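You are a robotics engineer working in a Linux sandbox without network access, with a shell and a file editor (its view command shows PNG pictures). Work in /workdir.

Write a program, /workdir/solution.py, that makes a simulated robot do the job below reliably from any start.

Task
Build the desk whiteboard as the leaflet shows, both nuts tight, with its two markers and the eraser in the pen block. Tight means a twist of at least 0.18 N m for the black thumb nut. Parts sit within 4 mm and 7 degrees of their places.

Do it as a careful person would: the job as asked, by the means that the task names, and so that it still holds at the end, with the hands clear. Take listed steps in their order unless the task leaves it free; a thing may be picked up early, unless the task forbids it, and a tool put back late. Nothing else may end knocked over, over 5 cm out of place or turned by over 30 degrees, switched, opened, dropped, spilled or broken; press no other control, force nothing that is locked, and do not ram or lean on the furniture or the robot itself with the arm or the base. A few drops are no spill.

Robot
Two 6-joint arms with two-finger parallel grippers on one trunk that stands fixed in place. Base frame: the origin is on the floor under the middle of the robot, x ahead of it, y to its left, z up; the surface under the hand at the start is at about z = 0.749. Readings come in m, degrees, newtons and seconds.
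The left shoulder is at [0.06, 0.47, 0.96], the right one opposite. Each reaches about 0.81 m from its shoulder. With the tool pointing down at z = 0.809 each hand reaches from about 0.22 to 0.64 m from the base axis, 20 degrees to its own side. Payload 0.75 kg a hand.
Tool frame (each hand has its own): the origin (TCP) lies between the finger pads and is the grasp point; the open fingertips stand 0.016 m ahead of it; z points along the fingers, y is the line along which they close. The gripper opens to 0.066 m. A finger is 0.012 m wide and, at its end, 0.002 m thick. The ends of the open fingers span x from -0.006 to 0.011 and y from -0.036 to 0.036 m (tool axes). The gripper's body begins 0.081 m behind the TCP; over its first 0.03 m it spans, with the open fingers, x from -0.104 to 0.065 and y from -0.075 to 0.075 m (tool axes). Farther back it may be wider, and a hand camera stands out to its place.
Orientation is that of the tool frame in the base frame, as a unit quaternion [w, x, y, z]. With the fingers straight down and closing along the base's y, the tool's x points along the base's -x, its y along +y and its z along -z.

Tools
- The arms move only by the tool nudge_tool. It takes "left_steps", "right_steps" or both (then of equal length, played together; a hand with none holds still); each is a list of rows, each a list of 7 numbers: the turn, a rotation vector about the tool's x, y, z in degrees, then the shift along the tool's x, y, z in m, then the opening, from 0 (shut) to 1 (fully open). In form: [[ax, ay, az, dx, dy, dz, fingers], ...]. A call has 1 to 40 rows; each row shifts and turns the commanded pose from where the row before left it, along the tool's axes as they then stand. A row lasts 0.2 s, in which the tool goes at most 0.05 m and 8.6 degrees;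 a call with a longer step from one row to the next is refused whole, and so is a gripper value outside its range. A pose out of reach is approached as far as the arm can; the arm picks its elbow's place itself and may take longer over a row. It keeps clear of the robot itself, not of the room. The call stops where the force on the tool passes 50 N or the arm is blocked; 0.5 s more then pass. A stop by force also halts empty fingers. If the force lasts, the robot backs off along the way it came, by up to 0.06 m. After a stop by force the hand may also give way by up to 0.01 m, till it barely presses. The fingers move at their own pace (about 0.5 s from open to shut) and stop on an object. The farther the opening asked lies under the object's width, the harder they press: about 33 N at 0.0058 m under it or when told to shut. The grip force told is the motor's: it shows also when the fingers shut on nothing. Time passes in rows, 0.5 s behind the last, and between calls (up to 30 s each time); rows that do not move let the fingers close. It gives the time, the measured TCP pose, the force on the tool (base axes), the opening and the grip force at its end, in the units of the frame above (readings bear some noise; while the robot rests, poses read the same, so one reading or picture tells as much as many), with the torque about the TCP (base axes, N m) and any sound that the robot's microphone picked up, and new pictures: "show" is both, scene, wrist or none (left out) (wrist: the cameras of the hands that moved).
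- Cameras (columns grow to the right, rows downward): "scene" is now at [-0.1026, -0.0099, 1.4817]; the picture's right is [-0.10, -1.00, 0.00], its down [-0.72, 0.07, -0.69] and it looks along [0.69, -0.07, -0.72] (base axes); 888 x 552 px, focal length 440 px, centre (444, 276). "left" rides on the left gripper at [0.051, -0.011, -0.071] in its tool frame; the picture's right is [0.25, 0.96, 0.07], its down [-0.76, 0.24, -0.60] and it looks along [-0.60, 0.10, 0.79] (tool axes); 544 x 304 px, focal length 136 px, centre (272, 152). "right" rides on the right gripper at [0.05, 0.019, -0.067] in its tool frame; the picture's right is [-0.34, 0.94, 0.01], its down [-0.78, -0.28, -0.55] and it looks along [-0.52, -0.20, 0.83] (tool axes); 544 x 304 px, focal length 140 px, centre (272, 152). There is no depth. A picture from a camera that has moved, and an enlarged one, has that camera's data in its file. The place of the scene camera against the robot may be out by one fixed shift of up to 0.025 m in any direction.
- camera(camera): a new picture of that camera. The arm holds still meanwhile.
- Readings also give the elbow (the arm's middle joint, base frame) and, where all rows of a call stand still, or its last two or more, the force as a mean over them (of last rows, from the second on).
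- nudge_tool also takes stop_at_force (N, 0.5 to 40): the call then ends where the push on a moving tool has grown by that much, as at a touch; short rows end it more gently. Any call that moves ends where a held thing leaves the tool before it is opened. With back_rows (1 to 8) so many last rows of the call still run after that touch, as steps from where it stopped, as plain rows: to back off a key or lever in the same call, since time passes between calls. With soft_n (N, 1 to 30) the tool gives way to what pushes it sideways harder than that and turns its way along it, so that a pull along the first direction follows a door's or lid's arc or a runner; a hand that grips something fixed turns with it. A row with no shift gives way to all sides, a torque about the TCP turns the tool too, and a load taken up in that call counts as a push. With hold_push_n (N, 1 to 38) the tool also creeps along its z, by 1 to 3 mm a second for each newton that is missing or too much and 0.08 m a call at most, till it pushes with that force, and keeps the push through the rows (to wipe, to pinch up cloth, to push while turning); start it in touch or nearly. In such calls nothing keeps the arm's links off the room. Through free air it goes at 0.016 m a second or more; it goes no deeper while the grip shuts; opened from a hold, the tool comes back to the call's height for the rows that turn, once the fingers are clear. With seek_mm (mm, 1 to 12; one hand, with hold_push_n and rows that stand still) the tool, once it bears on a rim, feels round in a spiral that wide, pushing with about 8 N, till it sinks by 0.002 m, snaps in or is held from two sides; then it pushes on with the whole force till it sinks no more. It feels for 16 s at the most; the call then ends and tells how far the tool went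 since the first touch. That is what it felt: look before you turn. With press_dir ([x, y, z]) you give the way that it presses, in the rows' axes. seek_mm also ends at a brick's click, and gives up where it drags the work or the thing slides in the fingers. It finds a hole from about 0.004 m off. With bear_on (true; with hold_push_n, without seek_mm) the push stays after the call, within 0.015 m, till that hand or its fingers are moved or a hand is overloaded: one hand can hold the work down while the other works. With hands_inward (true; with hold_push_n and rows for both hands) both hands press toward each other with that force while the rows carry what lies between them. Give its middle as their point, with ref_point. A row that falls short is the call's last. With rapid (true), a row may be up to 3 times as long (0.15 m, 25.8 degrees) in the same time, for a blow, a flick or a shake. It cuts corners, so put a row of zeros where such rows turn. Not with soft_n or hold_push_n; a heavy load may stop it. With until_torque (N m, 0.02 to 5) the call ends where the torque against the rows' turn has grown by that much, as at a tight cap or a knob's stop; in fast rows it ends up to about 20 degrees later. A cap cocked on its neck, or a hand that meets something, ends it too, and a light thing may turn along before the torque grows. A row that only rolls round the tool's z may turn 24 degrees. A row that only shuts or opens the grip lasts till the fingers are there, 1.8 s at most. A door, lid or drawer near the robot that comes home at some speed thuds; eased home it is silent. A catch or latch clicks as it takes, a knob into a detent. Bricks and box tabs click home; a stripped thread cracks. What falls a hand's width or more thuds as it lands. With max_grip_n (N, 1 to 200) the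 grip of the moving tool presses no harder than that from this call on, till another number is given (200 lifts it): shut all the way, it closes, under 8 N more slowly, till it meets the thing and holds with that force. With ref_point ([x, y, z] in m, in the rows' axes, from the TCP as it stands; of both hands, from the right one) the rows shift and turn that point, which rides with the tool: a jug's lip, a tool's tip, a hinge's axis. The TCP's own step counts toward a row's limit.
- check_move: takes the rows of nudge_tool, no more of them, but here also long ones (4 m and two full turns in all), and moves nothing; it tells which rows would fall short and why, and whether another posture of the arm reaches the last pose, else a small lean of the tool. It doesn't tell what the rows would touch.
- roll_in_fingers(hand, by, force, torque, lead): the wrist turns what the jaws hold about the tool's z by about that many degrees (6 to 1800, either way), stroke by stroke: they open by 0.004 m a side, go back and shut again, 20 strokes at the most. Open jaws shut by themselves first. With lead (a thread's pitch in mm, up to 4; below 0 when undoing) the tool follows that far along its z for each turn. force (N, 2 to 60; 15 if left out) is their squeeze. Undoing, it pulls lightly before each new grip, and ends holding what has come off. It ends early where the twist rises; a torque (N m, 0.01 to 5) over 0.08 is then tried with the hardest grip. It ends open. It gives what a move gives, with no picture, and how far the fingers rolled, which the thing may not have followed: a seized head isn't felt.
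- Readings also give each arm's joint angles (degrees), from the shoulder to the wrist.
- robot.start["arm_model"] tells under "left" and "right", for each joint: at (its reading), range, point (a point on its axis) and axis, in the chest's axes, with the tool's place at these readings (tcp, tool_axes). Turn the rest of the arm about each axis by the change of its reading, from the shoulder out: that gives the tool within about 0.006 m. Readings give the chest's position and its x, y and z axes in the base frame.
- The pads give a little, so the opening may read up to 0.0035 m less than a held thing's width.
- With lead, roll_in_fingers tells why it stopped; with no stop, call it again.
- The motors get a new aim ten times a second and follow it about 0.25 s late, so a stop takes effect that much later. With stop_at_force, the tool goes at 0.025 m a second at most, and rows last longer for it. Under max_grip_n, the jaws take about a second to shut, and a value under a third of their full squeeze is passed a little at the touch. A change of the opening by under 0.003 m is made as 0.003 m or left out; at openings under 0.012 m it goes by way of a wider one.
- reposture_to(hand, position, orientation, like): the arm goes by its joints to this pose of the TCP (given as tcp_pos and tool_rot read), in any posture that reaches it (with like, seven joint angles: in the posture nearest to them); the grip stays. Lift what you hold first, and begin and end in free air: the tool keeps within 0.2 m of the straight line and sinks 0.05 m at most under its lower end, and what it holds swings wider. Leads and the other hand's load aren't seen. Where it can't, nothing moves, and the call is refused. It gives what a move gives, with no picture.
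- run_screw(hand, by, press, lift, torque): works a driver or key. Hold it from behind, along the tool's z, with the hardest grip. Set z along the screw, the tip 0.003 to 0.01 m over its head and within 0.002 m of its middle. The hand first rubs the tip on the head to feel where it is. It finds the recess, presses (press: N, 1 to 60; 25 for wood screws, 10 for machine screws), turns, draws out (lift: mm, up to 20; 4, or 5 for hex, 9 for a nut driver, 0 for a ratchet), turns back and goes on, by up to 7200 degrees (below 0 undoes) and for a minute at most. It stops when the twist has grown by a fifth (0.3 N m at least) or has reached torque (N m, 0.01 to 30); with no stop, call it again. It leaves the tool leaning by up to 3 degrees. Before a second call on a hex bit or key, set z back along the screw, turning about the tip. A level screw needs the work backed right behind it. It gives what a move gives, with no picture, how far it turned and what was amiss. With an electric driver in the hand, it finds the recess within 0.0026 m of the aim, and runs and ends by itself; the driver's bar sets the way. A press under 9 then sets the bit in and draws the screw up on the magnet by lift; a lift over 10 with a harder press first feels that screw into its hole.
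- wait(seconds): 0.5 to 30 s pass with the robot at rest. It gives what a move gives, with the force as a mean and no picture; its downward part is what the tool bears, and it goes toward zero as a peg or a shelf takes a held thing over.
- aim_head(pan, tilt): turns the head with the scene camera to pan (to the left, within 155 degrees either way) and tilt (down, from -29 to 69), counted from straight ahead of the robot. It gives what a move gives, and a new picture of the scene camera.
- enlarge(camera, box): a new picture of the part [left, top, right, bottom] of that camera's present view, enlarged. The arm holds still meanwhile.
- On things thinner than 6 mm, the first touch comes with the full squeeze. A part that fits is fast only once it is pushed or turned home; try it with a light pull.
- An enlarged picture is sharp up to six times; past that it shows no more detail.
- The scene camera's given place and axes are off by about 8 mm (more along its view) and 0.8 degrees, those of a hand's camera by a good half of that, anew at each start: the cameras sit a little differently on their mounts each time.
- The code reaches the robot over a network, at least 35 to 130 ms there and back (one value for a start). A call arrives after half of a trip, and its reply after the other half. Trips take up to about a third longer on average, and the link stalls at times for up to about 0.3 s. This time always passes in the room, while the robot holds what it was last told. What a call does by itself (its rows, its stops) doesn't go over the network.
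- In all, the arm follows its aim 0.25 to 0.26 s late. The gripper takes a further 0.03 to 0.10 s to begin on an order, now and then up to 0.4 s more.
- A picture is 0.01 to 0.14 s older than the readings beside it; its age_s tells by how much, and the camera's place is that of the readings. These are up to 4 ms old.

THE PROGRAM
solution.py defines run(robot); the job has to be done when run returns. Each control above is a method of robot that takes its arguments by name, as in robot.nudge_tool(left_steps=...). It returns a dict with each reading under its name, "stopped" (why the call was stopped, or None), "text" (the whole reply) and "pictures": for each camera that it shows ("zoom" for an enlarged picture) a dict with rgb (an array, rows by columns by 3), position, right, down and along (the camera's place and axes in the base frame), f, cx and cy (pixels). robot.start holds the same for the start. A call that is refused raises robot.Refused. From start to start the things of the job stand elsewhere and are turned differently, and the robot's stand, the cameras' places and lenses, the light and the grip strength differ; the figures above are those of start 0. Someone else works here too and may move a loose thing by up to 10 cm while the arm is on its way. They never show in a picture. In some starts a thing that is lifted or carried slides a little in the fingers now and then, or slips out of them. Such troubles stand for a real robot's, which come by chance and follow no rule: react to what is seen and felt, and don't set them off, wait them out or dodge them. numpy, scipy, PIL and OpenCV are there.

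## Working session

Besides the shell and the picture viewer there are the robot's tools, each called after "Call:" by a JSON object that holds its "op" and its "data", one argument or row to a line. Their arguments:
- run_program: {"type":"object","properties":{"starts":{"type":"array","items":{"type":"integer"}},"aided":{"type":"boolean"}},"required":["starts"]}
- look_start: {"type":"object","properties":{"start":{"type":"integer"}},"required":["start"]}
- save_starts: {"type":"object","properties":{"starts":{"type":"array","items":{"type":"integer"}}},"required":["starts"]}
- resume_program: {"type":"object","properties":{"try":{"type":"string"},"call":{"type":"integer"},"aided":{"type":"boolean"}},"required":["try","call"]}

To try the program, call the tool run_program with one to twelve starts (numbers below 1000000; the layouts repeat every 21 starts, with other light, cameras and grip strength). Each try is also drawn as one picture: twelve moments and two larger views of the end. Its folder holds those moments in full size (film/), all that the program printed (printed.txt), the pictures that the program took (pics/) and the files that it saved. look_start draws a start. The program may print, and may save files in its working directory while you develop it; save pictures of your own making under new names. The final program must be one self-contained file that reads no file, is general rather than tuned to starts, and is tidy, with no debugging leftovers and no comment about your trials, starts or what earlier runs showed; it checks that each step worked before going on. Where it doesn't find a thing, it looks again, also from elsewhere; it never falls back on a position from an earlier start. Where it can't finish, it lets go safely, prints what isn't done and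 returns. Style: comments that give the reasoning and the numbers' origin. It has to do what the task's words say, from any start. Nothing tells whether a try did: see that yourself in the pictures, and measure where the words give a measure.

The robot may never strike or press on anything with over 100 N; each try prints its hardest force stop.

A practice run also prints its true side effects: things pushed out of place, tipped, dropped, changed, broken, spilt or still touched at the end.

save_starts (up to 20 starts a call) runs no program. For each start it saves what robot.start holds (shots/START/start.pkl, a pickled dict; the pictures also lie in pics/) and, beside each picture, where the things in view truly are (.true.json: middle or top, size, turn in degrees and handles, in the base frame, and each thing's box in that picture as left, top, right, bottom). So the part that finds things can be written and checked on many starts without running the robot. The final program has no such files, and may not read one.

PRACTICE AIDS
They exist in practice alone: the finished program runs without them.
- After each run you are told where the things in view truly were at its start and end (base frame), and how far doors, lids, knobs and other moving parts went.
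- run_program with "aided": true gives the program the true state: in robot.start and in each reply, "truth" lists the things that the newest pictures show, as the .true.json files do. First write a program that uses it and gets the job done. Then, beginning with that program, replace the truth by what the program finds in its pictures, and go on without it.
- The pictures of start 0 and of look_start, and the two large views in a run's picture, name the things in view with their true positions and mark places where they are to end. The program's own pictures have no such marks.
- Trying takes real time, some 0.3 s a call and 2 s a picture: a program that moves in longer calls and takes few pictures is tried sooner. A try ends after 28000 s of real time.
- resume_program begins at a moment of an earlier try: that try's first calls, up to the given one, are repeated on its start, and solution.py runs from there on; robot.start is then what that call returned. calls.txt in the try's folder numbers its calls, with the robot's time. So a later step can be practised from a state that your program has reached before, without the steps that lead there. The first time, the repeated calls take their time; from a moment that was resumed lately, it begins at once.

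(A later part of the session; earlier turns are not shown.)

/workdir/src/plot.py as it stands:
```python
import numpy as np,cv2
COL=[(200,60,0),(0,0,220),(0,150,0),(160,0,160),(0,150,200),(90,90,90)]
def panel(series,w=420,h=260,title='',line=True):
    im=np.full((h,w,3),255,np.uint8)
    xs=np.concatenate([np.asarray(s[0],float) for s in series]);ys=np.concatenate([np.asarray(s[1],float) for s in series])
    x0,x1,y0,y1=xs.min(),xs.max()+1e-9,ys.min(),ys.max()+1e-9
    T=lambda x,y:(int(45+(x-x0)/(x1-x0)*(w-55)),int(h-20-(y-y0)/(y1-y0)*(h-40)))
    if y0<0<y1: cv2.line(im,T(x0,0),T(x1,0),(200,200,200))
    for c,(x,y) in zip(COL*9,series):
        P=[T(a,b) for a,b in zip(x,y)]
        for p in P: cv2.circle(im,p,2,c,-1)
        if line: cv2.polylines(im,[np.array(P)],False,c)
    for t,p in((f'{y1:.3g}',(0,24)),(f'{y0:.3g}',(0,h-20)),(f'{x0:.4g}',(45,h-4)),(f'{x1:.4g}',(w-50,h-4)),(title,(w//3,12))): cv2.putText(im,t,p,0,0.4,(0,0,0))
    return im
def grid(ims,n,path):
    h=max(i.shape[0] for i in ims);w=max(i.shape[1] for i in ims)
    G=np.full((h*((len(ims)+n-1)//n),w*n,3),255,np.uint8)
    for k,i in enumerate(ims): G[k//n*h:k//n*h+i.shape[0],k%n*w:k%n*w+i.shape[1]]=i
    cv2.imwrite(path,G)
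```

View /workdir/v/p.png

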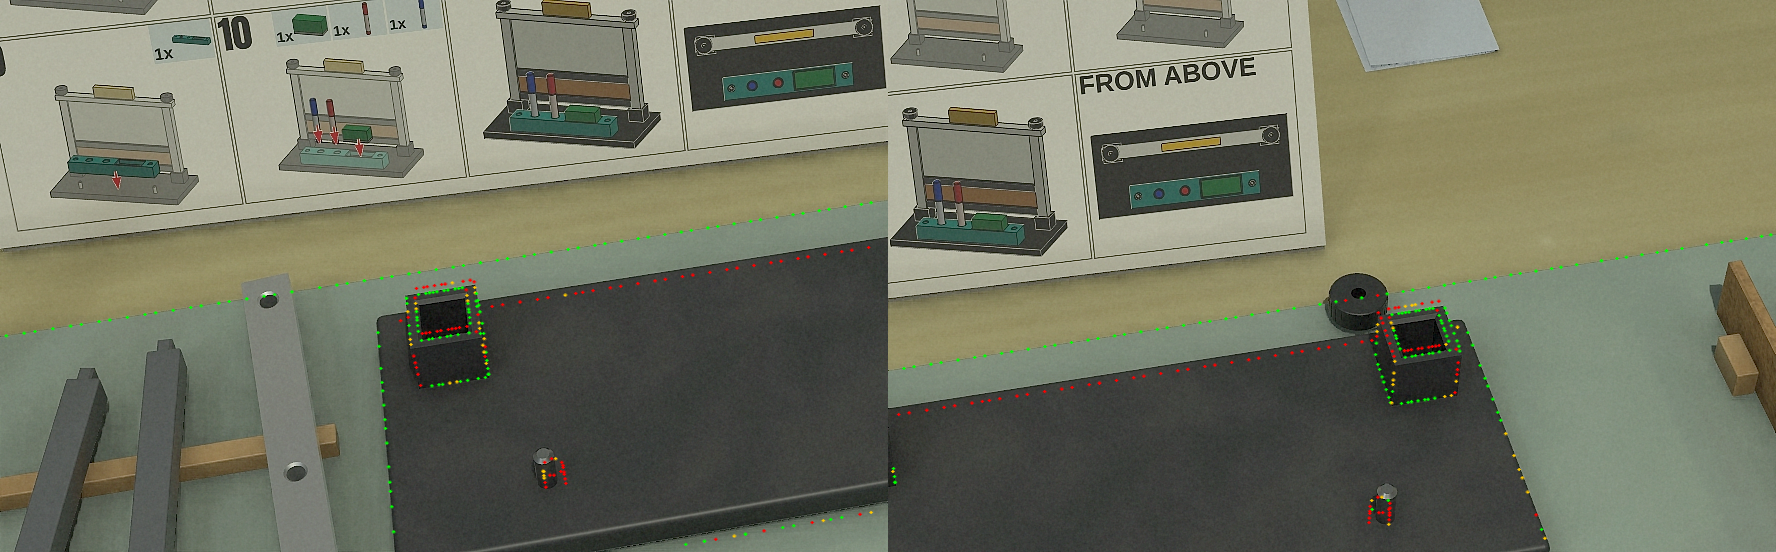

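```bash
cd /workdir && ls . src exp v runs && cat exp/base.py exp/dev.py x.sh
```

```text
.:
exp
pics
runs
shots
solution.py
src
start0
v
x.sh

exp:
an.py
base.py
dev.py
e1.py
e2.py
e3.py
e4.py

runs:
002_start0
003_start0
005_start0
006_start3
007_start8
008_start0
008_start1
008_start10
008_start11
008_start2
008_start3
008_start4
008_start5
008_start6
008_start7
008_start8
008_start9
009_start12
009_start14
009_start15
009_start16
009_start17
009_start18
009_start19
009_start34

src:
a_geometry.py
b_fitting.py
c_kit.py
kin0.py
plot.py

v:
leaf.png
m0.png
m1.png
m2.png
m3.png
p.png
parts.png
q.png
import numpy as np, pickle, time, math
from scipy.spatial.transform import Rotation as Rot
def quatR(q): return Rot.from_quat([q[1],q[2],q[3],q[0]]).as_matrix()
def Rquat(R): q=Rot.from_matrix(R).as_quat(); return [q[3],q[0],q[1],q[2]]
def rotv(v): return Rot.from_rotvec(v).as_matrix()
def logR(R): return Rot.from_matrix(R).as_rotvec()
def Rz(a): c,s=math.cos(a),math.sin(a); return np.array([[c,-s,0],[s,c,0],[0,0,1.]])
def Ry(a): c,s=math.cos(a),math.sin(a); return np.array([[c,0,s],[0,1.,0],[-s,0,c]])
def Rx(a): c,s=math.cos(a),math.sin(a); return np.array([[1.,0,0],[0,c,-s],[0,s,c]])
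D=math.pi/180
L1,L2,L3,BETA=0.30585,0.3,0.1997,11.227*D
SG={'left':-1,'right':1}
def shoulder(h): return np.array([0.06,-0.47*SG[h],0.96])
def canon(h,a): s=SG[h]; return np.array([s*a[0],a[1],a[3],s*a[4],a[5],s*a[6]])*D
def uncanon(h,q): s=SG[h]; q=q/D; return [s*q[0],q[1],0,q[2],s*q[3],q[4],s*q[5]]
def fk(h,q):
    B=Rz(q[0]);R=B@Ry(q[1]+q[2])@Rz(q[3])@Ry(q[4])@Rz(q[5])
    w=shoulder(h)+B@[L1*math.sin(q[1]+BETA)+L2*math.sin(q[1]+q[2]),0,L1*math.cos(q[1]+BETA)+L2*math.cos(q[1]+q[2])]
    return w+L3*R[:,2],R
def ik(h,p,R,flip=False):
    w=p-L3*R[:,2]-shoulder(h);r=math.hypot(w[0],w[1]);c=(w@w-L1*L1-L2*L2)/(2*L1*L2)
    if abs(c)>1: return None
    e=math.acos(c);a=math.atan2(r,w[2])-math.atan2(L2*math.sin(e),L1+L2*c)
    q0=math.atan2(w[1],w[0]);M=(Rz(q0)@Ry(a+e)).T@R;s=-1 if flip else 1
    return np.array([q0,a-BETA,e+BETA,math.atan2(s*M[1,2],s*M[0,2]),s*math.acos(np.clip(M[2,2],-1,1)),math.atan2(s*M[2,1],-s*M[2,0])])
LOG=[]
class Bot:
    def __init__(s,robot):
        s.robot=robot;s.r=robot.start;s.cmd={};s.op={'left':1,'right':1};s.cam={};s.n=0
        for h in SG:
            s.cmd[h]=fk(h,canon(h,s.r['arm_model'][h]['at']))
            c=s.r['pictures'][h];p,R=s.cmd[h]
            s.cam[h]=(R.T@(c['position']-p),R.T@np.array([c['right'],c['down'],c['along']]).T)
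    def call(s,name,tag='',**k):
        t0=time.time();s.n+=1
        try: r=getattr(s.robot,name)(**k)
        except s.robot.Refused as e:
            print('refused',name,e); return None
        if 't' in r: s.r=r
        LOG.append(dict(n=s.n,name=name,tag=tag,args=k,r={a:b for a,b in r.items() if a!='pictures'},last={a:b for a,b in s.r.items() if a!='pictures'},cmd=dict(s.cmd),dt=time.time()-t0,pics={c:{a:b for a,b in p.items() if a!='rgb'} for c,p in r.get('pictures',{}).items()}))
        if r.get('stopped'): print('stopped',name,r['stopped'])
        return r
    def q(s,h): return canon(h,s.r[h+'_joint angles'])
    def pose(s,h): return np.array(s.r[h+'_tcp_pos']),quatR(s.r[h+'_tool_rot'])
    def through(s,h,poses,op=None,tag='',**k):
        rows=[];p,R=s.cmd[h]
        if op is not None: s.op[h]=op
        for p1,R1 in poses:
            rows.append([*(logR(R.T@R1)/D),*(R.T@(p1-p)),s.op[h]]);p,R=p1,R1
        s.cmd[h]=(p,R)
        return s.call('nudge_tool',tag=tag,**{h+'_steps':[[float(x) for x in r] for r in rows]},**k)
    def line(s,h,p1,R1=None,step=0.04,**k):
        p,R=s.cmd[h];p1=np.array(p1);R1=R if R1 is None else R1;v=logR(R.T@R1)
        n=int(max(1,math.ceil(np.linalg.norm(p1-p)/step),math.ceil(np.linalg.norm(v)/D/8)))
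        return s.through(h,[(p+(p1-p)*i/n,R@rotv(v*i/n)) for i in range(1,n+1)],**k)
    def jump(s,h,p,R,flip=False):
        q=ik(h,np.array(p),R,flip)
        if q is None: print('no ik',h,p); return None
        r=s.call('reposture_to',hand=h,position=[float(x) for x in p],orientation=[float(x) for x in Rquat(R)],like=[float(x) for x in uncanon(h,q)])
        if r: s.cmd[h]=(np.array(p),R)
        return r
    def zoom(s,cam,pic,P,z,tag=''):
        d=np.array(P)-pic['position'];u=pic['cx']+pic['f']*(d@pic['right'])/(d@pic['along']);v=pic['cy']+pic['f']*(d@pic['down'])/(d@pic['along'])
        H,W=pic['rgb'].shape[:2];w,h=W/z/2,H/z/2;u=np.clip(u,w,W-w);v=np.clip(v,h,H-h)
        return s.call('enlarge',tag=tag,camera=cam,box=[float(u-w),float(v-h),float(u+w),float(v+h)])
    def save(s): pickle.dump(({a:b for a,b in s.robot.start.items() if a!='pictures'},LOG),open('log.pkl','wb'))
DOWN=Ry(math.pi)
def tool(az,tilt,roll): return Rz(az*D)@Ry(math.pi-tilt*D)@Rz(roll*D)
import sys,glob,json,pickle,time,os
sys.path.insert(0,'/workdir/src');sys.path.insert(0,'/workdir/exp')
from plot import panel,grid
for _f in sorted(glob.glob('/workdir/src/[a-h]_*.py')): exec(compile(open(_f).read(),_f,'exec'))
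np.set_printoptions(precision=2,suppress=True,linewidth=200)
def load(d):
    s,L=pickle.load(open(d+'/log.pkl','rb'))
    F=[f for f in sorted(glob.glob(d+'/pics/*.png')) if '/000_' not in f]
    for l in L:
        for c in sorted(l['pics']):
            l['pics'][c]['file']=F.pop(0); assert c in l['pics'][c]['file']
    return s,L
def pdata(l):
    p=dict(list(l['pics'].values())[0]);p['rgb']=cv2.imread(p['file'])[...,::-1];return p
def camT(p):
    u,_,v=np.linalg.svd(np.array([p['right'],p['down'],p['along']]).T);return pose(np.array(p['position'])*1000,u@v)
def truth(s,L):
    T=[]
    for r in [s]+[l['r'] for l in L]:
        for t in r.get('truth',[]):
            if 'size' in t and not any(t['name']==u['name'] and t['centre']==u['centre'] for u in T): T.append(t)
    return T
def draw(fit,pic,k=1,gamma=0.7):
    im=np.clip(255*(pic.rgb[...,::-1]/255.)**gamma,0,255).astype(np.uint8);im=cv2.resize(im,None,fx=k,fy=k,interpolation=cv2.INTER_CUBIC)
    for p in fit.probes:
        if p.picture is pic:
            for uv,a in zip(p.uv,p.agreement()):
                cv2.circle(im,tuple(int(x) for x in np.rint(((uv+.5)*k-.5)*8)),8,(0,255,0) if a>.5 else (0,200,255) if a>.2 else (0,0,255),-1,cv2.LINE_AA,3)
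    return im
def rect(pic,T,x0,x1,y0,y1,z,k=6,step=10):
    # view of plane z (frame T): x up, y left
    Y,X=np.meshgrid(np.arange(y1,y0,-1/k),np.arange(x1,x0,-1/k))
    uv,_=pic.project(apply(T,np.stack([X,Y,X*0+z],-1)))
    im=cv2.remap(pic.rgb[...,::-1],uv.astype('f4'),None,cv2.INTER_CUBIC);im=np.clip(255*(np.clip(im,0,255)/255.)**0.6,0,255).astype(np.uint8)
    for x in range(int(x0//step*step),int(x1)+1,step):
        cv2.putText(im,str(x),(0,int((x1-x)*k)),0,.33,(255,255,0))
        for y in range(int(y0//step*step),int(y1)+1,step): cv2.circle(im,(int((y1-y)*k),int((x1-x)*k)),1,(0,0,255),-1)
    for y in range(int(y0//step*step),int(y1)+1,step): cv2.putText(im,str(y),(int((y1-y)*k)-8,10),0,.33,(255,255,0))
    return im
RUNS={int(d.split('start')[1]):d for d in glob.glob('/workdir/runs/00[89]_*')}
def scene_run(n):
    s,L=load(RUNS[n]);T=truth(s,L);f=[t for t in T if 'foot' in t['name']][0];sc=[t for t in T if 'framing' in t['name']][0]['size'][0]/.76
    F=pose([f['centre'][0]*1000,f['centre'][1]*1000,f['foot_top_z'][0]*1000],rz((f['yaw']+90)*DEG))
    P=[l for l in L if l['pics']];cam=Body('scene',None,camT(pdata(P[0])))
    return sc,F,T,cam,[Picture(pdata(l),cam) for l in P]
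cat exp/base.py exp/$1.py > solution.py
```

```bash
cd /workdir && cat src/a_geometry.py src/b_fitting.py src/c_kit.py
```

```text
import itertools
import math

import cv2
import numpy as np
from scipy.spatial.transform import Rotation

cv2.setNumThreads(1)

# ----------------------------------------------------------------------------
# Geometry. Lengths are in mm and angles in radians, except at the robot's
# interface. A pose is a 4x4 matrix; a twist is (shift, rotation vector) in
# world axes, about the origin of the pose that it is applied to.
# ----------------------------------------------------------------------------
DEG = math.pi / 180
EX, EY, EZ = np.eye(3)


def rx(a):
    c, s = math.cos(a), math.sin(a)
    return np.array([[1.0, 0, 0], [0, c, -s], [0, s, c]])


def ry(a):
    c, s = math.cos(a), math.sin(a)
    return np.array([[c, 0, s], [0, 1.0, 0], [-s, 0, c]])


def rz(a):
    c, s = math.cos(a), math.sin(a)
    return np.array([[c, -s, 0], [s, c, 0], [0, 0, 1.0]])


def rotation(v):
    return cv2.Rodrigues(np.asarray(v, float))[0]


def rotation_vector(R):
    return Rotation.from_matrix(R).as_rotvec()


def unit(v):
    return v / (np.linalg.norm(v, axis=-1, keepdims=True) + 1e-12)


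def norm(v):
    return float(np.linalg.norm(v))


def pose(p=(0, 0, 0), R=None):
    T = np.eye(4)
    T[:3, 3] = p
    if R is not None:
        T[:3, :3] = R
    return T


def inverse(T):
    return pose(-T[:3, :3].T @ T[:3, 3], T[:3, :3].T)


def apply(T, points):
    return np.asarray(points) @ T[:3, :3].T + T[:3, 3]


def shifted(T, by):
    return pose(T[:3, 3] + by, T[:3, :3])


def twisted(T, twist):
    return pose(T[:3, 3] + twist[:3], rotation(twist[3:]) @ T[:3, :3])


def twist_between(A, B):
    return np.r_[B[:3, 3] - A[:3, 3], rotation_vector(B[:3, :3] @ A[:3, :3].T)]


def turned_about(T, point, R):
    return pose(point + R @ (T[:3, 3] - point), R @ T[:3, :3])


def heading(T):
    return math.atan2(T[1, 0] - T[0, 1], T[0, 0] + T[1, 1])


def spread(mm, degrees):
    """Covariance of a twist from standard deviations (one for all axes, or three)."""
    return np.diag(np.r_[np.ones(3) * mm, np.ones(3) * degrees * DEG] ** 2 + 1e-12)


class Shape:
    """A thing as the cameras see it (short edge pieces) and as it takes up room (boxes, rods)."""

    PIECE = 1.5

    def __init__(self, scale=1.0):
        self.scale = scale
        self.pieces, self.boxes, self.rods = [], [], []

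    def _add(self, points, along, reach, radius=0.0, sides=(EZ * 0, EZ * 0)):
        # A piece: middle, direction, half length, radius of its rounding, the two faces
        # that the rounding joins, its number of siblings and a lot for thinning them out.
        n = len(points)
        lot = (0.618 * np.arange(n) + 0.1) % 1
        s = self.scale
        self.pieces.append(np.column_stack([
            points * s, np.broadcast_to(along, (n, 3)), np.broadcast_to(reach, n) * s,
            np.full(n, radius * s), np.tile(np.r_[sides], (n, 1)), np.full(n, n), lot]))

    def edge(self, a, b, radius=0.0, sides=(EZ * 0, EZ * 0)):
        a, b = np.array(a, float), np.array(b, float)
        length = norm(b - a)
        n = max(1, int(length / self.PIECE - 0.5))
        t = (np.arange(n) + 1) / (n + 1)
        for r in ((radius, -radius) if radius else (0.0,)):
            self._add(a + t[:, None] * (b - a), (b - a) / length,
                      np.minimum(t, 1 - t) * length * 0.8, r, sides)

    def ring(self, x, y, z, radius):
        n = max(12, int(2 * math.pi * radius / self.PIECE))
        a = 2 * math.pi * np.arange(n) / n
        out = np.column_stack([np.cos(a), np.sin(a), 0 * a])
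        self._add(radius * out + (x, y, z), np.cross(EZ, out), 0.2 * radius)

    def outline(self, corners, z):
        for a, b in zip(corners, corners[1:] + corners[:1]):
            self.edge((*a, z), (*b, z))

    def opening(self, x, y, z, wide, long):
        self.outline([(x + i * wide / 2, y + j * long / 2) for i, j in ((-1, -1), (1, -1), (1, 1), (-1, 1))], z)

    def prism(self, corners, z0, z1):
        self.outline(corners, z0)
        self.outline(corners, z1)
        for c in corners:
            self.edge((*c, z0), (*c, z1))

    def solid(self, x, y, z0, z1, wide, long, radius=0.0):
        self.boxes.append(np.array([x, y, (z0 + z1) / 2, wide / 2, long / 2, (z1 - z0) / 2, radius]) * self.scale)

    def box(self, x, y, z0, z1, wide, long, radius=0.0):
        self.solid(x, y, z0, z1, wide, long, radius)
        middle = np.array([x, y, (z0 + z1) / 2])
        half = np.diag([wide / 2 - radius, long / 2 - radius, (z1 - z0) / 2 - radius])
        for k, i, j in itertools.product(range(3), (-1, 1), (-1, 1)):
            u, v = i * half[(k + 1) % 3], j * half[(k + 2) % 3]
            self.edge(middle + u + v - half[k], middle + u + v + half[k], radius, (unit(u), unit(v)))

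    def rod(self, x, y, z0, z1, radius, rings=(0, 1)):
        self.rods.append(np.array([x, y, z0, z1, radius]) * self.scale)
        self.edge((x, y, z0), (x, y, z1), radius)
        for k in rings:
            self.ring(x, y, (z0, z1)[k], radius)

    def done(self):
        self.pieces = np.vstack(self.pieces) if self.pieces else np.zeros((0, 16))
        self.boxes = np.array(self.boxes).reshape(-1, 7)
        self.rods = np.array(self.rods).reshape(-1, 5)
        x, y, z0, z1, r = self.rods.T
        # Every solid as a box (middle, half sizes), for the coarser questions of room.
        self.hulls = np.vstack([self.boxes[:, :6], np.column_stack([x, y, (z0 + z1) / 2, r, r, (z1 - z0) / 2])])
        self.low = (self.hulls[:, :3] - self.hulls[:, 3:]).min(0)
        self.high = (self.hulls[:, :3] + self.hulls[:, 3:]).max(0)
        self.middle = (self.low + self.high) / 2
        self.corners = np.array(list(itertools.product(*zip(self.low, self.high))))
        return self

    def hides(self, eye, points, margin):
        """Which points (own frame) lie behind this shape from eye; margin grows the solids."""
        ray = points - eye
        ray[np.abs(ray) < 1e-9] = 1e-9

        def through(middle, half, ray):
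            a, b = (middle - half - eye) / ray, (middle + half - eye) / ray
            return np.maximum(np.minimum(a, b).max(1), 0), np.minimum(np.maximum(a, b).min(1), 1)

        near = np.flatnonzero(np.less(*through(self.middle, self.high - self.middle + 1 + abs(margin), ray)))
        hidden = np.zeros(len(points), bool)
        if not len(near):
            return hidden
        ray = ray[near]
        for box in self.boxes:
            hidden[near] |= np.less(*through(box[:3], box[3:6] + margin - 0.33 * box[6], ray))
        for x, y, z0, z1, r in self.rods:
            enter, leave = through(np.array([x, y, (z0 + z1) / 2]), np.array([r, r, (z1 - z0) / 2]) + margin, ray)
            o = eye[:2] - (x, y)
            a, b = (ray[:, :2] ** 2).sum(1), ray[:, :2] @ o
            root = np.sqrt(np.maximum(b * b - a * (o @ o - (r + margin) ** 2), 0))
            hidden[near] |= np.maximum(enter, (-b - root) / a) < np.minimum(leave, (-b + root) / a)
        return hidden


class Body:
    """Something with a pose, possibly carried by another body. Cameras are bodies without a shape."""

    def __init__(self, name, shape=None, T=None, parent=None, margin=-0.06):
        self.name, self.shape, self.parent, self.margin = name, shape, parent, margin
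        self.local = np.eye(4) if T is None else T

    @property
    def T(self):
        return self.local if self.parent is None else self.parent.T @ self.local

    @T.setter
    def T(self, T):
        self.local = T if self.parent is None else inverse(self.parent.T) @ T

    @property
    def middle(self):
        return apply(self.T, self.shape.middle)

    def attach(self, parent):
        T = self.T
        self.parent = parent
        self.T = T

    def chain(self):
        return [self] + (self.parent.chain() if self.parent else [])


# ----------------------------------------------------------------------------
# Fitting shapes to pictures. The read poses of hands and cameras are off by
# millimetres and degrees, so all that has to be exact is measured by laying
# the parts' edges on the edges in (enlarged) pictures.
# ----------------------------------------------------------------------------
RANDOM = np.random.default_rng(0)


class Picture:
    def __init__(self, data, camera):
        self.camera = camera
        self.rgb = np.ascontiguousarray(data["rgb"], np.float32)
        self.f = data["f"]
        self.centre = np.array([data["cx"], data["cy"]]) - 0.5     # pixel middles lie at halves
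        self.size = np.array(self.rgb.shape[1::-1])
        self.smooth = cv2.GaussianBlur(self.rgb, (0, 0), 0.7)
        # Most of a picture is plain, so the median slope measures its grain.
        slope = np.linalg.norm(self.smooth[::3, 2:] - self.smooth[::3, :-2], axis=2)
        self.grain = float(np.median(slope)) + 0.5

    def project(self, points):
        q = apply(inverse(self.camera.T), points)
        return self.centre + self.f * q[..., :2] / np.maximum(q[..., 2:], 1e-3), q[..., 2]

    def shows(self, points, border=0):
        uv, depth = self.project(points)
        return (depth > 10) & (uv > border).all(-1) & (uv < self.size - 1 - border).all(-1)

    def rays(self, uv):
        q = (np.asarray(uv, float) - self.centre) / self.f
        return np.concatenate([q, np.ones_like(q[..., :1])], -1) @ self.camera.T[:3, :3].T

    def on_level(self, uv, z):
        eye, ray = self.camera.T[:3, 3], self.rays(uv)
        return eye + ray * (z - eye[2]) / np.minimum(ray[..., 2:], -1e-3)

    def sample(self, uv, image=None):
        flat = np.asarray(uv, np.float32).reshape(-1, uv.shape[-2], 2)
        out = cv2.remap(self.smooth if image is None else image, flat, None, cv2.INTER_LINEAR,
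                        borderMode=cv2.BORDER_REPLICATE)
        return out.reshape(uv.shape[:-1] + out.shape[2:])


def unhidden(eye, points, bodies):
    clear = np.ones(len(points), bool)
    for body in bodies:
        back = inverse(body.T)
        left = np.flatnonzero(clear)
        clear[left] = ~body.shape.hides(apply(back, eye), apply(back, points[left]), body.margin)
    return clear


def edge_pieces(picture, body, others, spacing=9.0):
    """The pieces of a body's edges that a picture should show: point, direction, half length, weight."""
    T, eye = body.T, picture.camera.T[:3, 3]
    P = body.shape.pieces
    view = P[:, :3] - apply(inverse(T), eye)
    far = np.linalg.norm(view, axis=1)
    across = np.cross(P[:, 3:6], view / far[:, None])
    slant = np.linalg.norm(across, axis=1)
    # Long edges are thinned more: the short ones alone fix a part along its length.
    keep = P[:, 15] < Shape.PIECE * slant * picture.f / far / (spacing * np.clip(P[:, 14] / 25, 0.4, 1.6))
    # A rounded edge shows where the line of sight grazes it, between its two faces.
    out = unit(across) * P[:, 7:8]
    keep &= ((out * P[:, 8:11]).sum(1) >= 0) & ((out * P[:, 11:14]).sum(1) >= 0) & (slant > 0.12)
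    points = apply(T, P[:, :3] + out)
    keep &= picture.shows(points, 4)
    chosen = np.flatnonzero(keep)
    chosen = chosen[unhidden(eye, points[chosen], [body] + [b for b in others if b is not body])]
    P = P[chosen]
    return points[chosen], P[:, 3:6] @ T[:3, :3].T, P[:, 6], 1 / np.sqrt(1 + P[:, 14] / 60)


class Probes:
    """For each edge piece in a picture: the picture's edges that lie across from it."""

    CANDIDATES = 5

    def __init__(self, picture, body, others, free, spacing):
        self.picture, self.body = picture, body
        self.points, along, half, self.weight = edge_pieces(picture, body, others, spacing)
        C = picture.camera.T
        self.uv, depth = picture.project(self.points)
        ahead = picture.project(self.points + 0.1 * along)[0] - self.uv
        self.half = np.minimum(half * np.linalg.norm(ahead, axis=1) / 0.1, 7.0)
        self.tangent = unit(ahead)
        self.normal = self.tangent @ np.array([[0.0, 1.0], [-1.0, 0.0]])
        tilt = ((self.uv - picture.centre) * self.normal).sum(1) / picture.f
        pull = (np.column_stack([self.normal, -tilt]) * (picture.f / depth)[:, None]) @ C[:3, :3].T
        self.jacobian = np.zeros((len(pull), 6 * len(free)))
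        for k, node in enumerate(free):
            sign = (node in body.chain()) - (node in picture.camera.chain())
            lever = self.points - node.T[:3, 3]
            self.jacobian[:, 6 * k:6 * k + 6] = sign * np.hstack([pull, np.cross(lever, pull)])

    def search(self, reach):
        reach = int(min(max(reach, 4), 70)) + 4
        steps = np.arange(-reach - 1, reach + 2.0)
        taps = np.linspace(-1, 1, 7)[:, None, None] * (self.half[:, None] * self.tangent)
        uv = (self.uv + taps)[:, :, None] + steps[:, None] * self.normal[:, None]
        profile = self.picture.sample(uv).mean(0)
        slope = np.linalg.norm(profile[:, 2:] - profile[:, :-2], axis=2)
        before, here, after = slope[:, 2:-4], slope[:, 3:-3], slope[:, 4:-2]
        # Edges of things are sharp and shadows soft: only what stands out of its surroundings counts.
        sharp = (here - 0.8 * np.minimum(slope[:, :-6], slope[:, 6:])) / self.picture.grain
        sharp = np.where((here > before) & (here >= after), sharp, 0) ** 2
        trust = sharp / (sharp + 2.5 * (4 / (1 + self.half))[:, None])
        offset = steps[4:-4] + 0.5 * (before - after) / np.minimum(before + after - 2 * here, -1e-6)
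        best = np.argsort(-trust * np.exp(-0.7 * (steps[4:-4] / reach) ** 2), axis=1)[:, :self.CANDIDATES]
        self.offsets = np.clip(np.take_along_axis(offset, best, 1), -reach, reach)
        self.trust = np.take_along_axis(trust, best, 1)

    def agreement(self, blur=0.9):
        return (self.trust * np.exp(-0.5 * (self.offsets / blur) ** 2)).max(1)


def best_twists(probes, mean, cov, tries):
    """The twists that lay most edge pieces on edges: annealed soft matching from several guesses."""
    J, weight, offsets, trust = (np.concatenate([getattr(p, name) for p in probes]).astype(np.float32)
                                 for name in ("jacobian", "weight", "offsets", "trust"))
    information = np.linalg.inv(cov)
    wander = np.sqrt(((J @ cov) * J).sum(1))
    rows = np.arange(len(J))

    def cost(x):
        return 0.5 * (((x - mean) @ information) * (x - mean)).sum(1)

    def matches(x, blur):
        miss = offsets - (x.astype(np.float32) @ J.T)[:, :, None]
        return trust * np.exp(-0.5 * np.minimum((miss / blur[:, None]) ** 2, 40))

    x = np.zeros((1, len(mean)))
    blurs = [np.full(len(J), b, np.float32) for b in (1.5, 1.0, 0.8)]
    if tries > 1:
        coarse = np.clip(0.3 * wander, 1.2, 9).astype(np.float32)
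        steps = np.arange(-80, 81, dtype=np.float32)
        table = np.log1p((trust[:, None] * np.exp(-0.5 * np.minimum(
            ((offsets[:, None] - steps[:, None]) / coarse[:, None, None]) ** 2, 40))).max(2) / 0.4)
        guesses = mean + RANDOM.normal(size=(100 * tries, len(mean))) @ np.linalg.cholesky(cov).T
        few = rows[::1 + len(J) // 700]
        cells = np.clip(np.rint(guesses @ J[few].T).astype(int) + 80, 0, 160)
        x = np.vstack([x, guesses[np.argsort(-(table[few, cells] @ weight[few]))[:tries]]])
        blurs = [np.maximum(coarse * k, 0.9) for k in (1.3, 1, 1, 0.7, 0.7, 0.5, 0.35, 0.25, 0.15)] + blurs[1:]
    for blur in blurs:
        like = matches(x, blur)
        total = like.sum(2) + 1e-9
        aim = (like * offsets).sum(2) / total
        grip = (weight * total / (total + 0.4) / blur ** 2).astype(float)
        H = (J.T * grip[:, None, :]) @ J + information
        x = np.linalg.solve(H, ((grip * aim) @ J + information @ mean)[..., None])[..., 0]
    best = np.argmax(np.log1p(matches(x, blurs[-1]).max(2) / 0.4) @ weight - cost(x))
    return x[best], np.linalg.inv(H[best])


class Fit:
    """Moves the bodies in priors ({body: covariance}) till the shapes of seen match the pictures."""

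    def __init__(self, pictures, seen, others, priors, tries=12, rounds=3, spacing=9.0):
        self.free = list(priors)
        begin = [node.local.copy() for node in self.free]
        cov = np.zeros((6 * len(priors), 6 * len(priors)))
        for k, node in enumerate(self.free):
            cov[6 * k:6 * k + 6, 6 * k:6 * k + 6] = priors[node]
        self.cov = cov
        for n in range(rounds + 1):
            probes = [Probes(p, b, others, self.free, spacing) for p in pictures for b in seen]
            self.probes = [p for p in probes if len(p.uv)]
            wander = [np.sqrt(((p.jacobian @ cov) * p.jacobian).sum(1)).max() for p in self.probes]
            # While the first guess is far off, its linear picture of the matter is too: search twice.
            wide = tries > 1 and (n == 0 or n == 1 and rounds > 2 and max(wander, default=0) > 10)
            for p, w in zip(self.probes, wander):
                p.search(2.5 * w / (1 + 2 * n) if wide else 4)
            if n == rounds or not self.probes or not self.free:
                break
            mean = np.concatenate([twist_between(node.T, (node.parent.T if node.parent else np.eye(4)) @ T)
                                   for node, T in zip(self.free, begin)])
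            if wide and n:
                x, self.cov = best_twists(self.probes, 0 * mean, cov / 9, tries)
            else:
                x, self.cov = best_twists(self.probes, mean, cov, tries if wide else 1)
            for k, node in sorted(enumerate(self.free), key=lambda item: -len(item[1].chain())):
                node.T = twisted(node.T, x[6 * k:6 * k + 6])

    def support(self, body=None, camera=None):
        """The share of the edge pieces that lie on an edge, and their number."""
        probes = [p for p in self.probes if body in (None, p.body) and camera in (None, p.picture.camera)]
        if not probes:
            return 0.0, 0
        weight = np.concatenate([p.weight for p in probes])
        return float(np.concatenate([p.agreement() for p in probes]) @ weight / weight.sum()), len(weight)

    def covariance(self, node):
        k = 6 * self.free.index(node)
        return self.cov[k:k + 6, k:k + 6]


# ----------------------------------------------------------------------------
# The kit.
# ----------------------------------------------------------------------------
DIM = dict(plate=12, plate_r=2.5, sock_x=40, sock_y=120, sock_w=28, sock_in=21, sock_top=42, pin_x=-35, pin_y=85, pin_r=4, pin_top=26,
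           board_t=9, board_x=-60, board_w=320, board_l=760)


def make_shapes(s):
    d = DIM
    shapes = {}
    foot = Shape(s)
    foot.box(0, 0, 0, d['plate'], 130, 300, d['plate_r'])
    for side in (-1, 1):
        foot.box(d['sock_x'], side * d['sock_y'], d['plate'], d['sock_top'], d['sock_w'], d['sock_w'])
        foot.opening(d['sock_x'], side * d['sock_y'], d['sock_top'], d['sock_in'], d['sock_in'])
        foot.rod(d['pin_x'], side * d['pin_y'], d['plate'], d['pin_top'], d['pin_r'], rings=(1,))
    shapes["foot"] = foot
    board = Shape(s)
    board.box(d['board_x'], 0, -d['board_t'], 0, d['board_w'], d['board_l'])
    shapes["board"] = board
    return {k: v.done() for k, v in shapes.items()}
```

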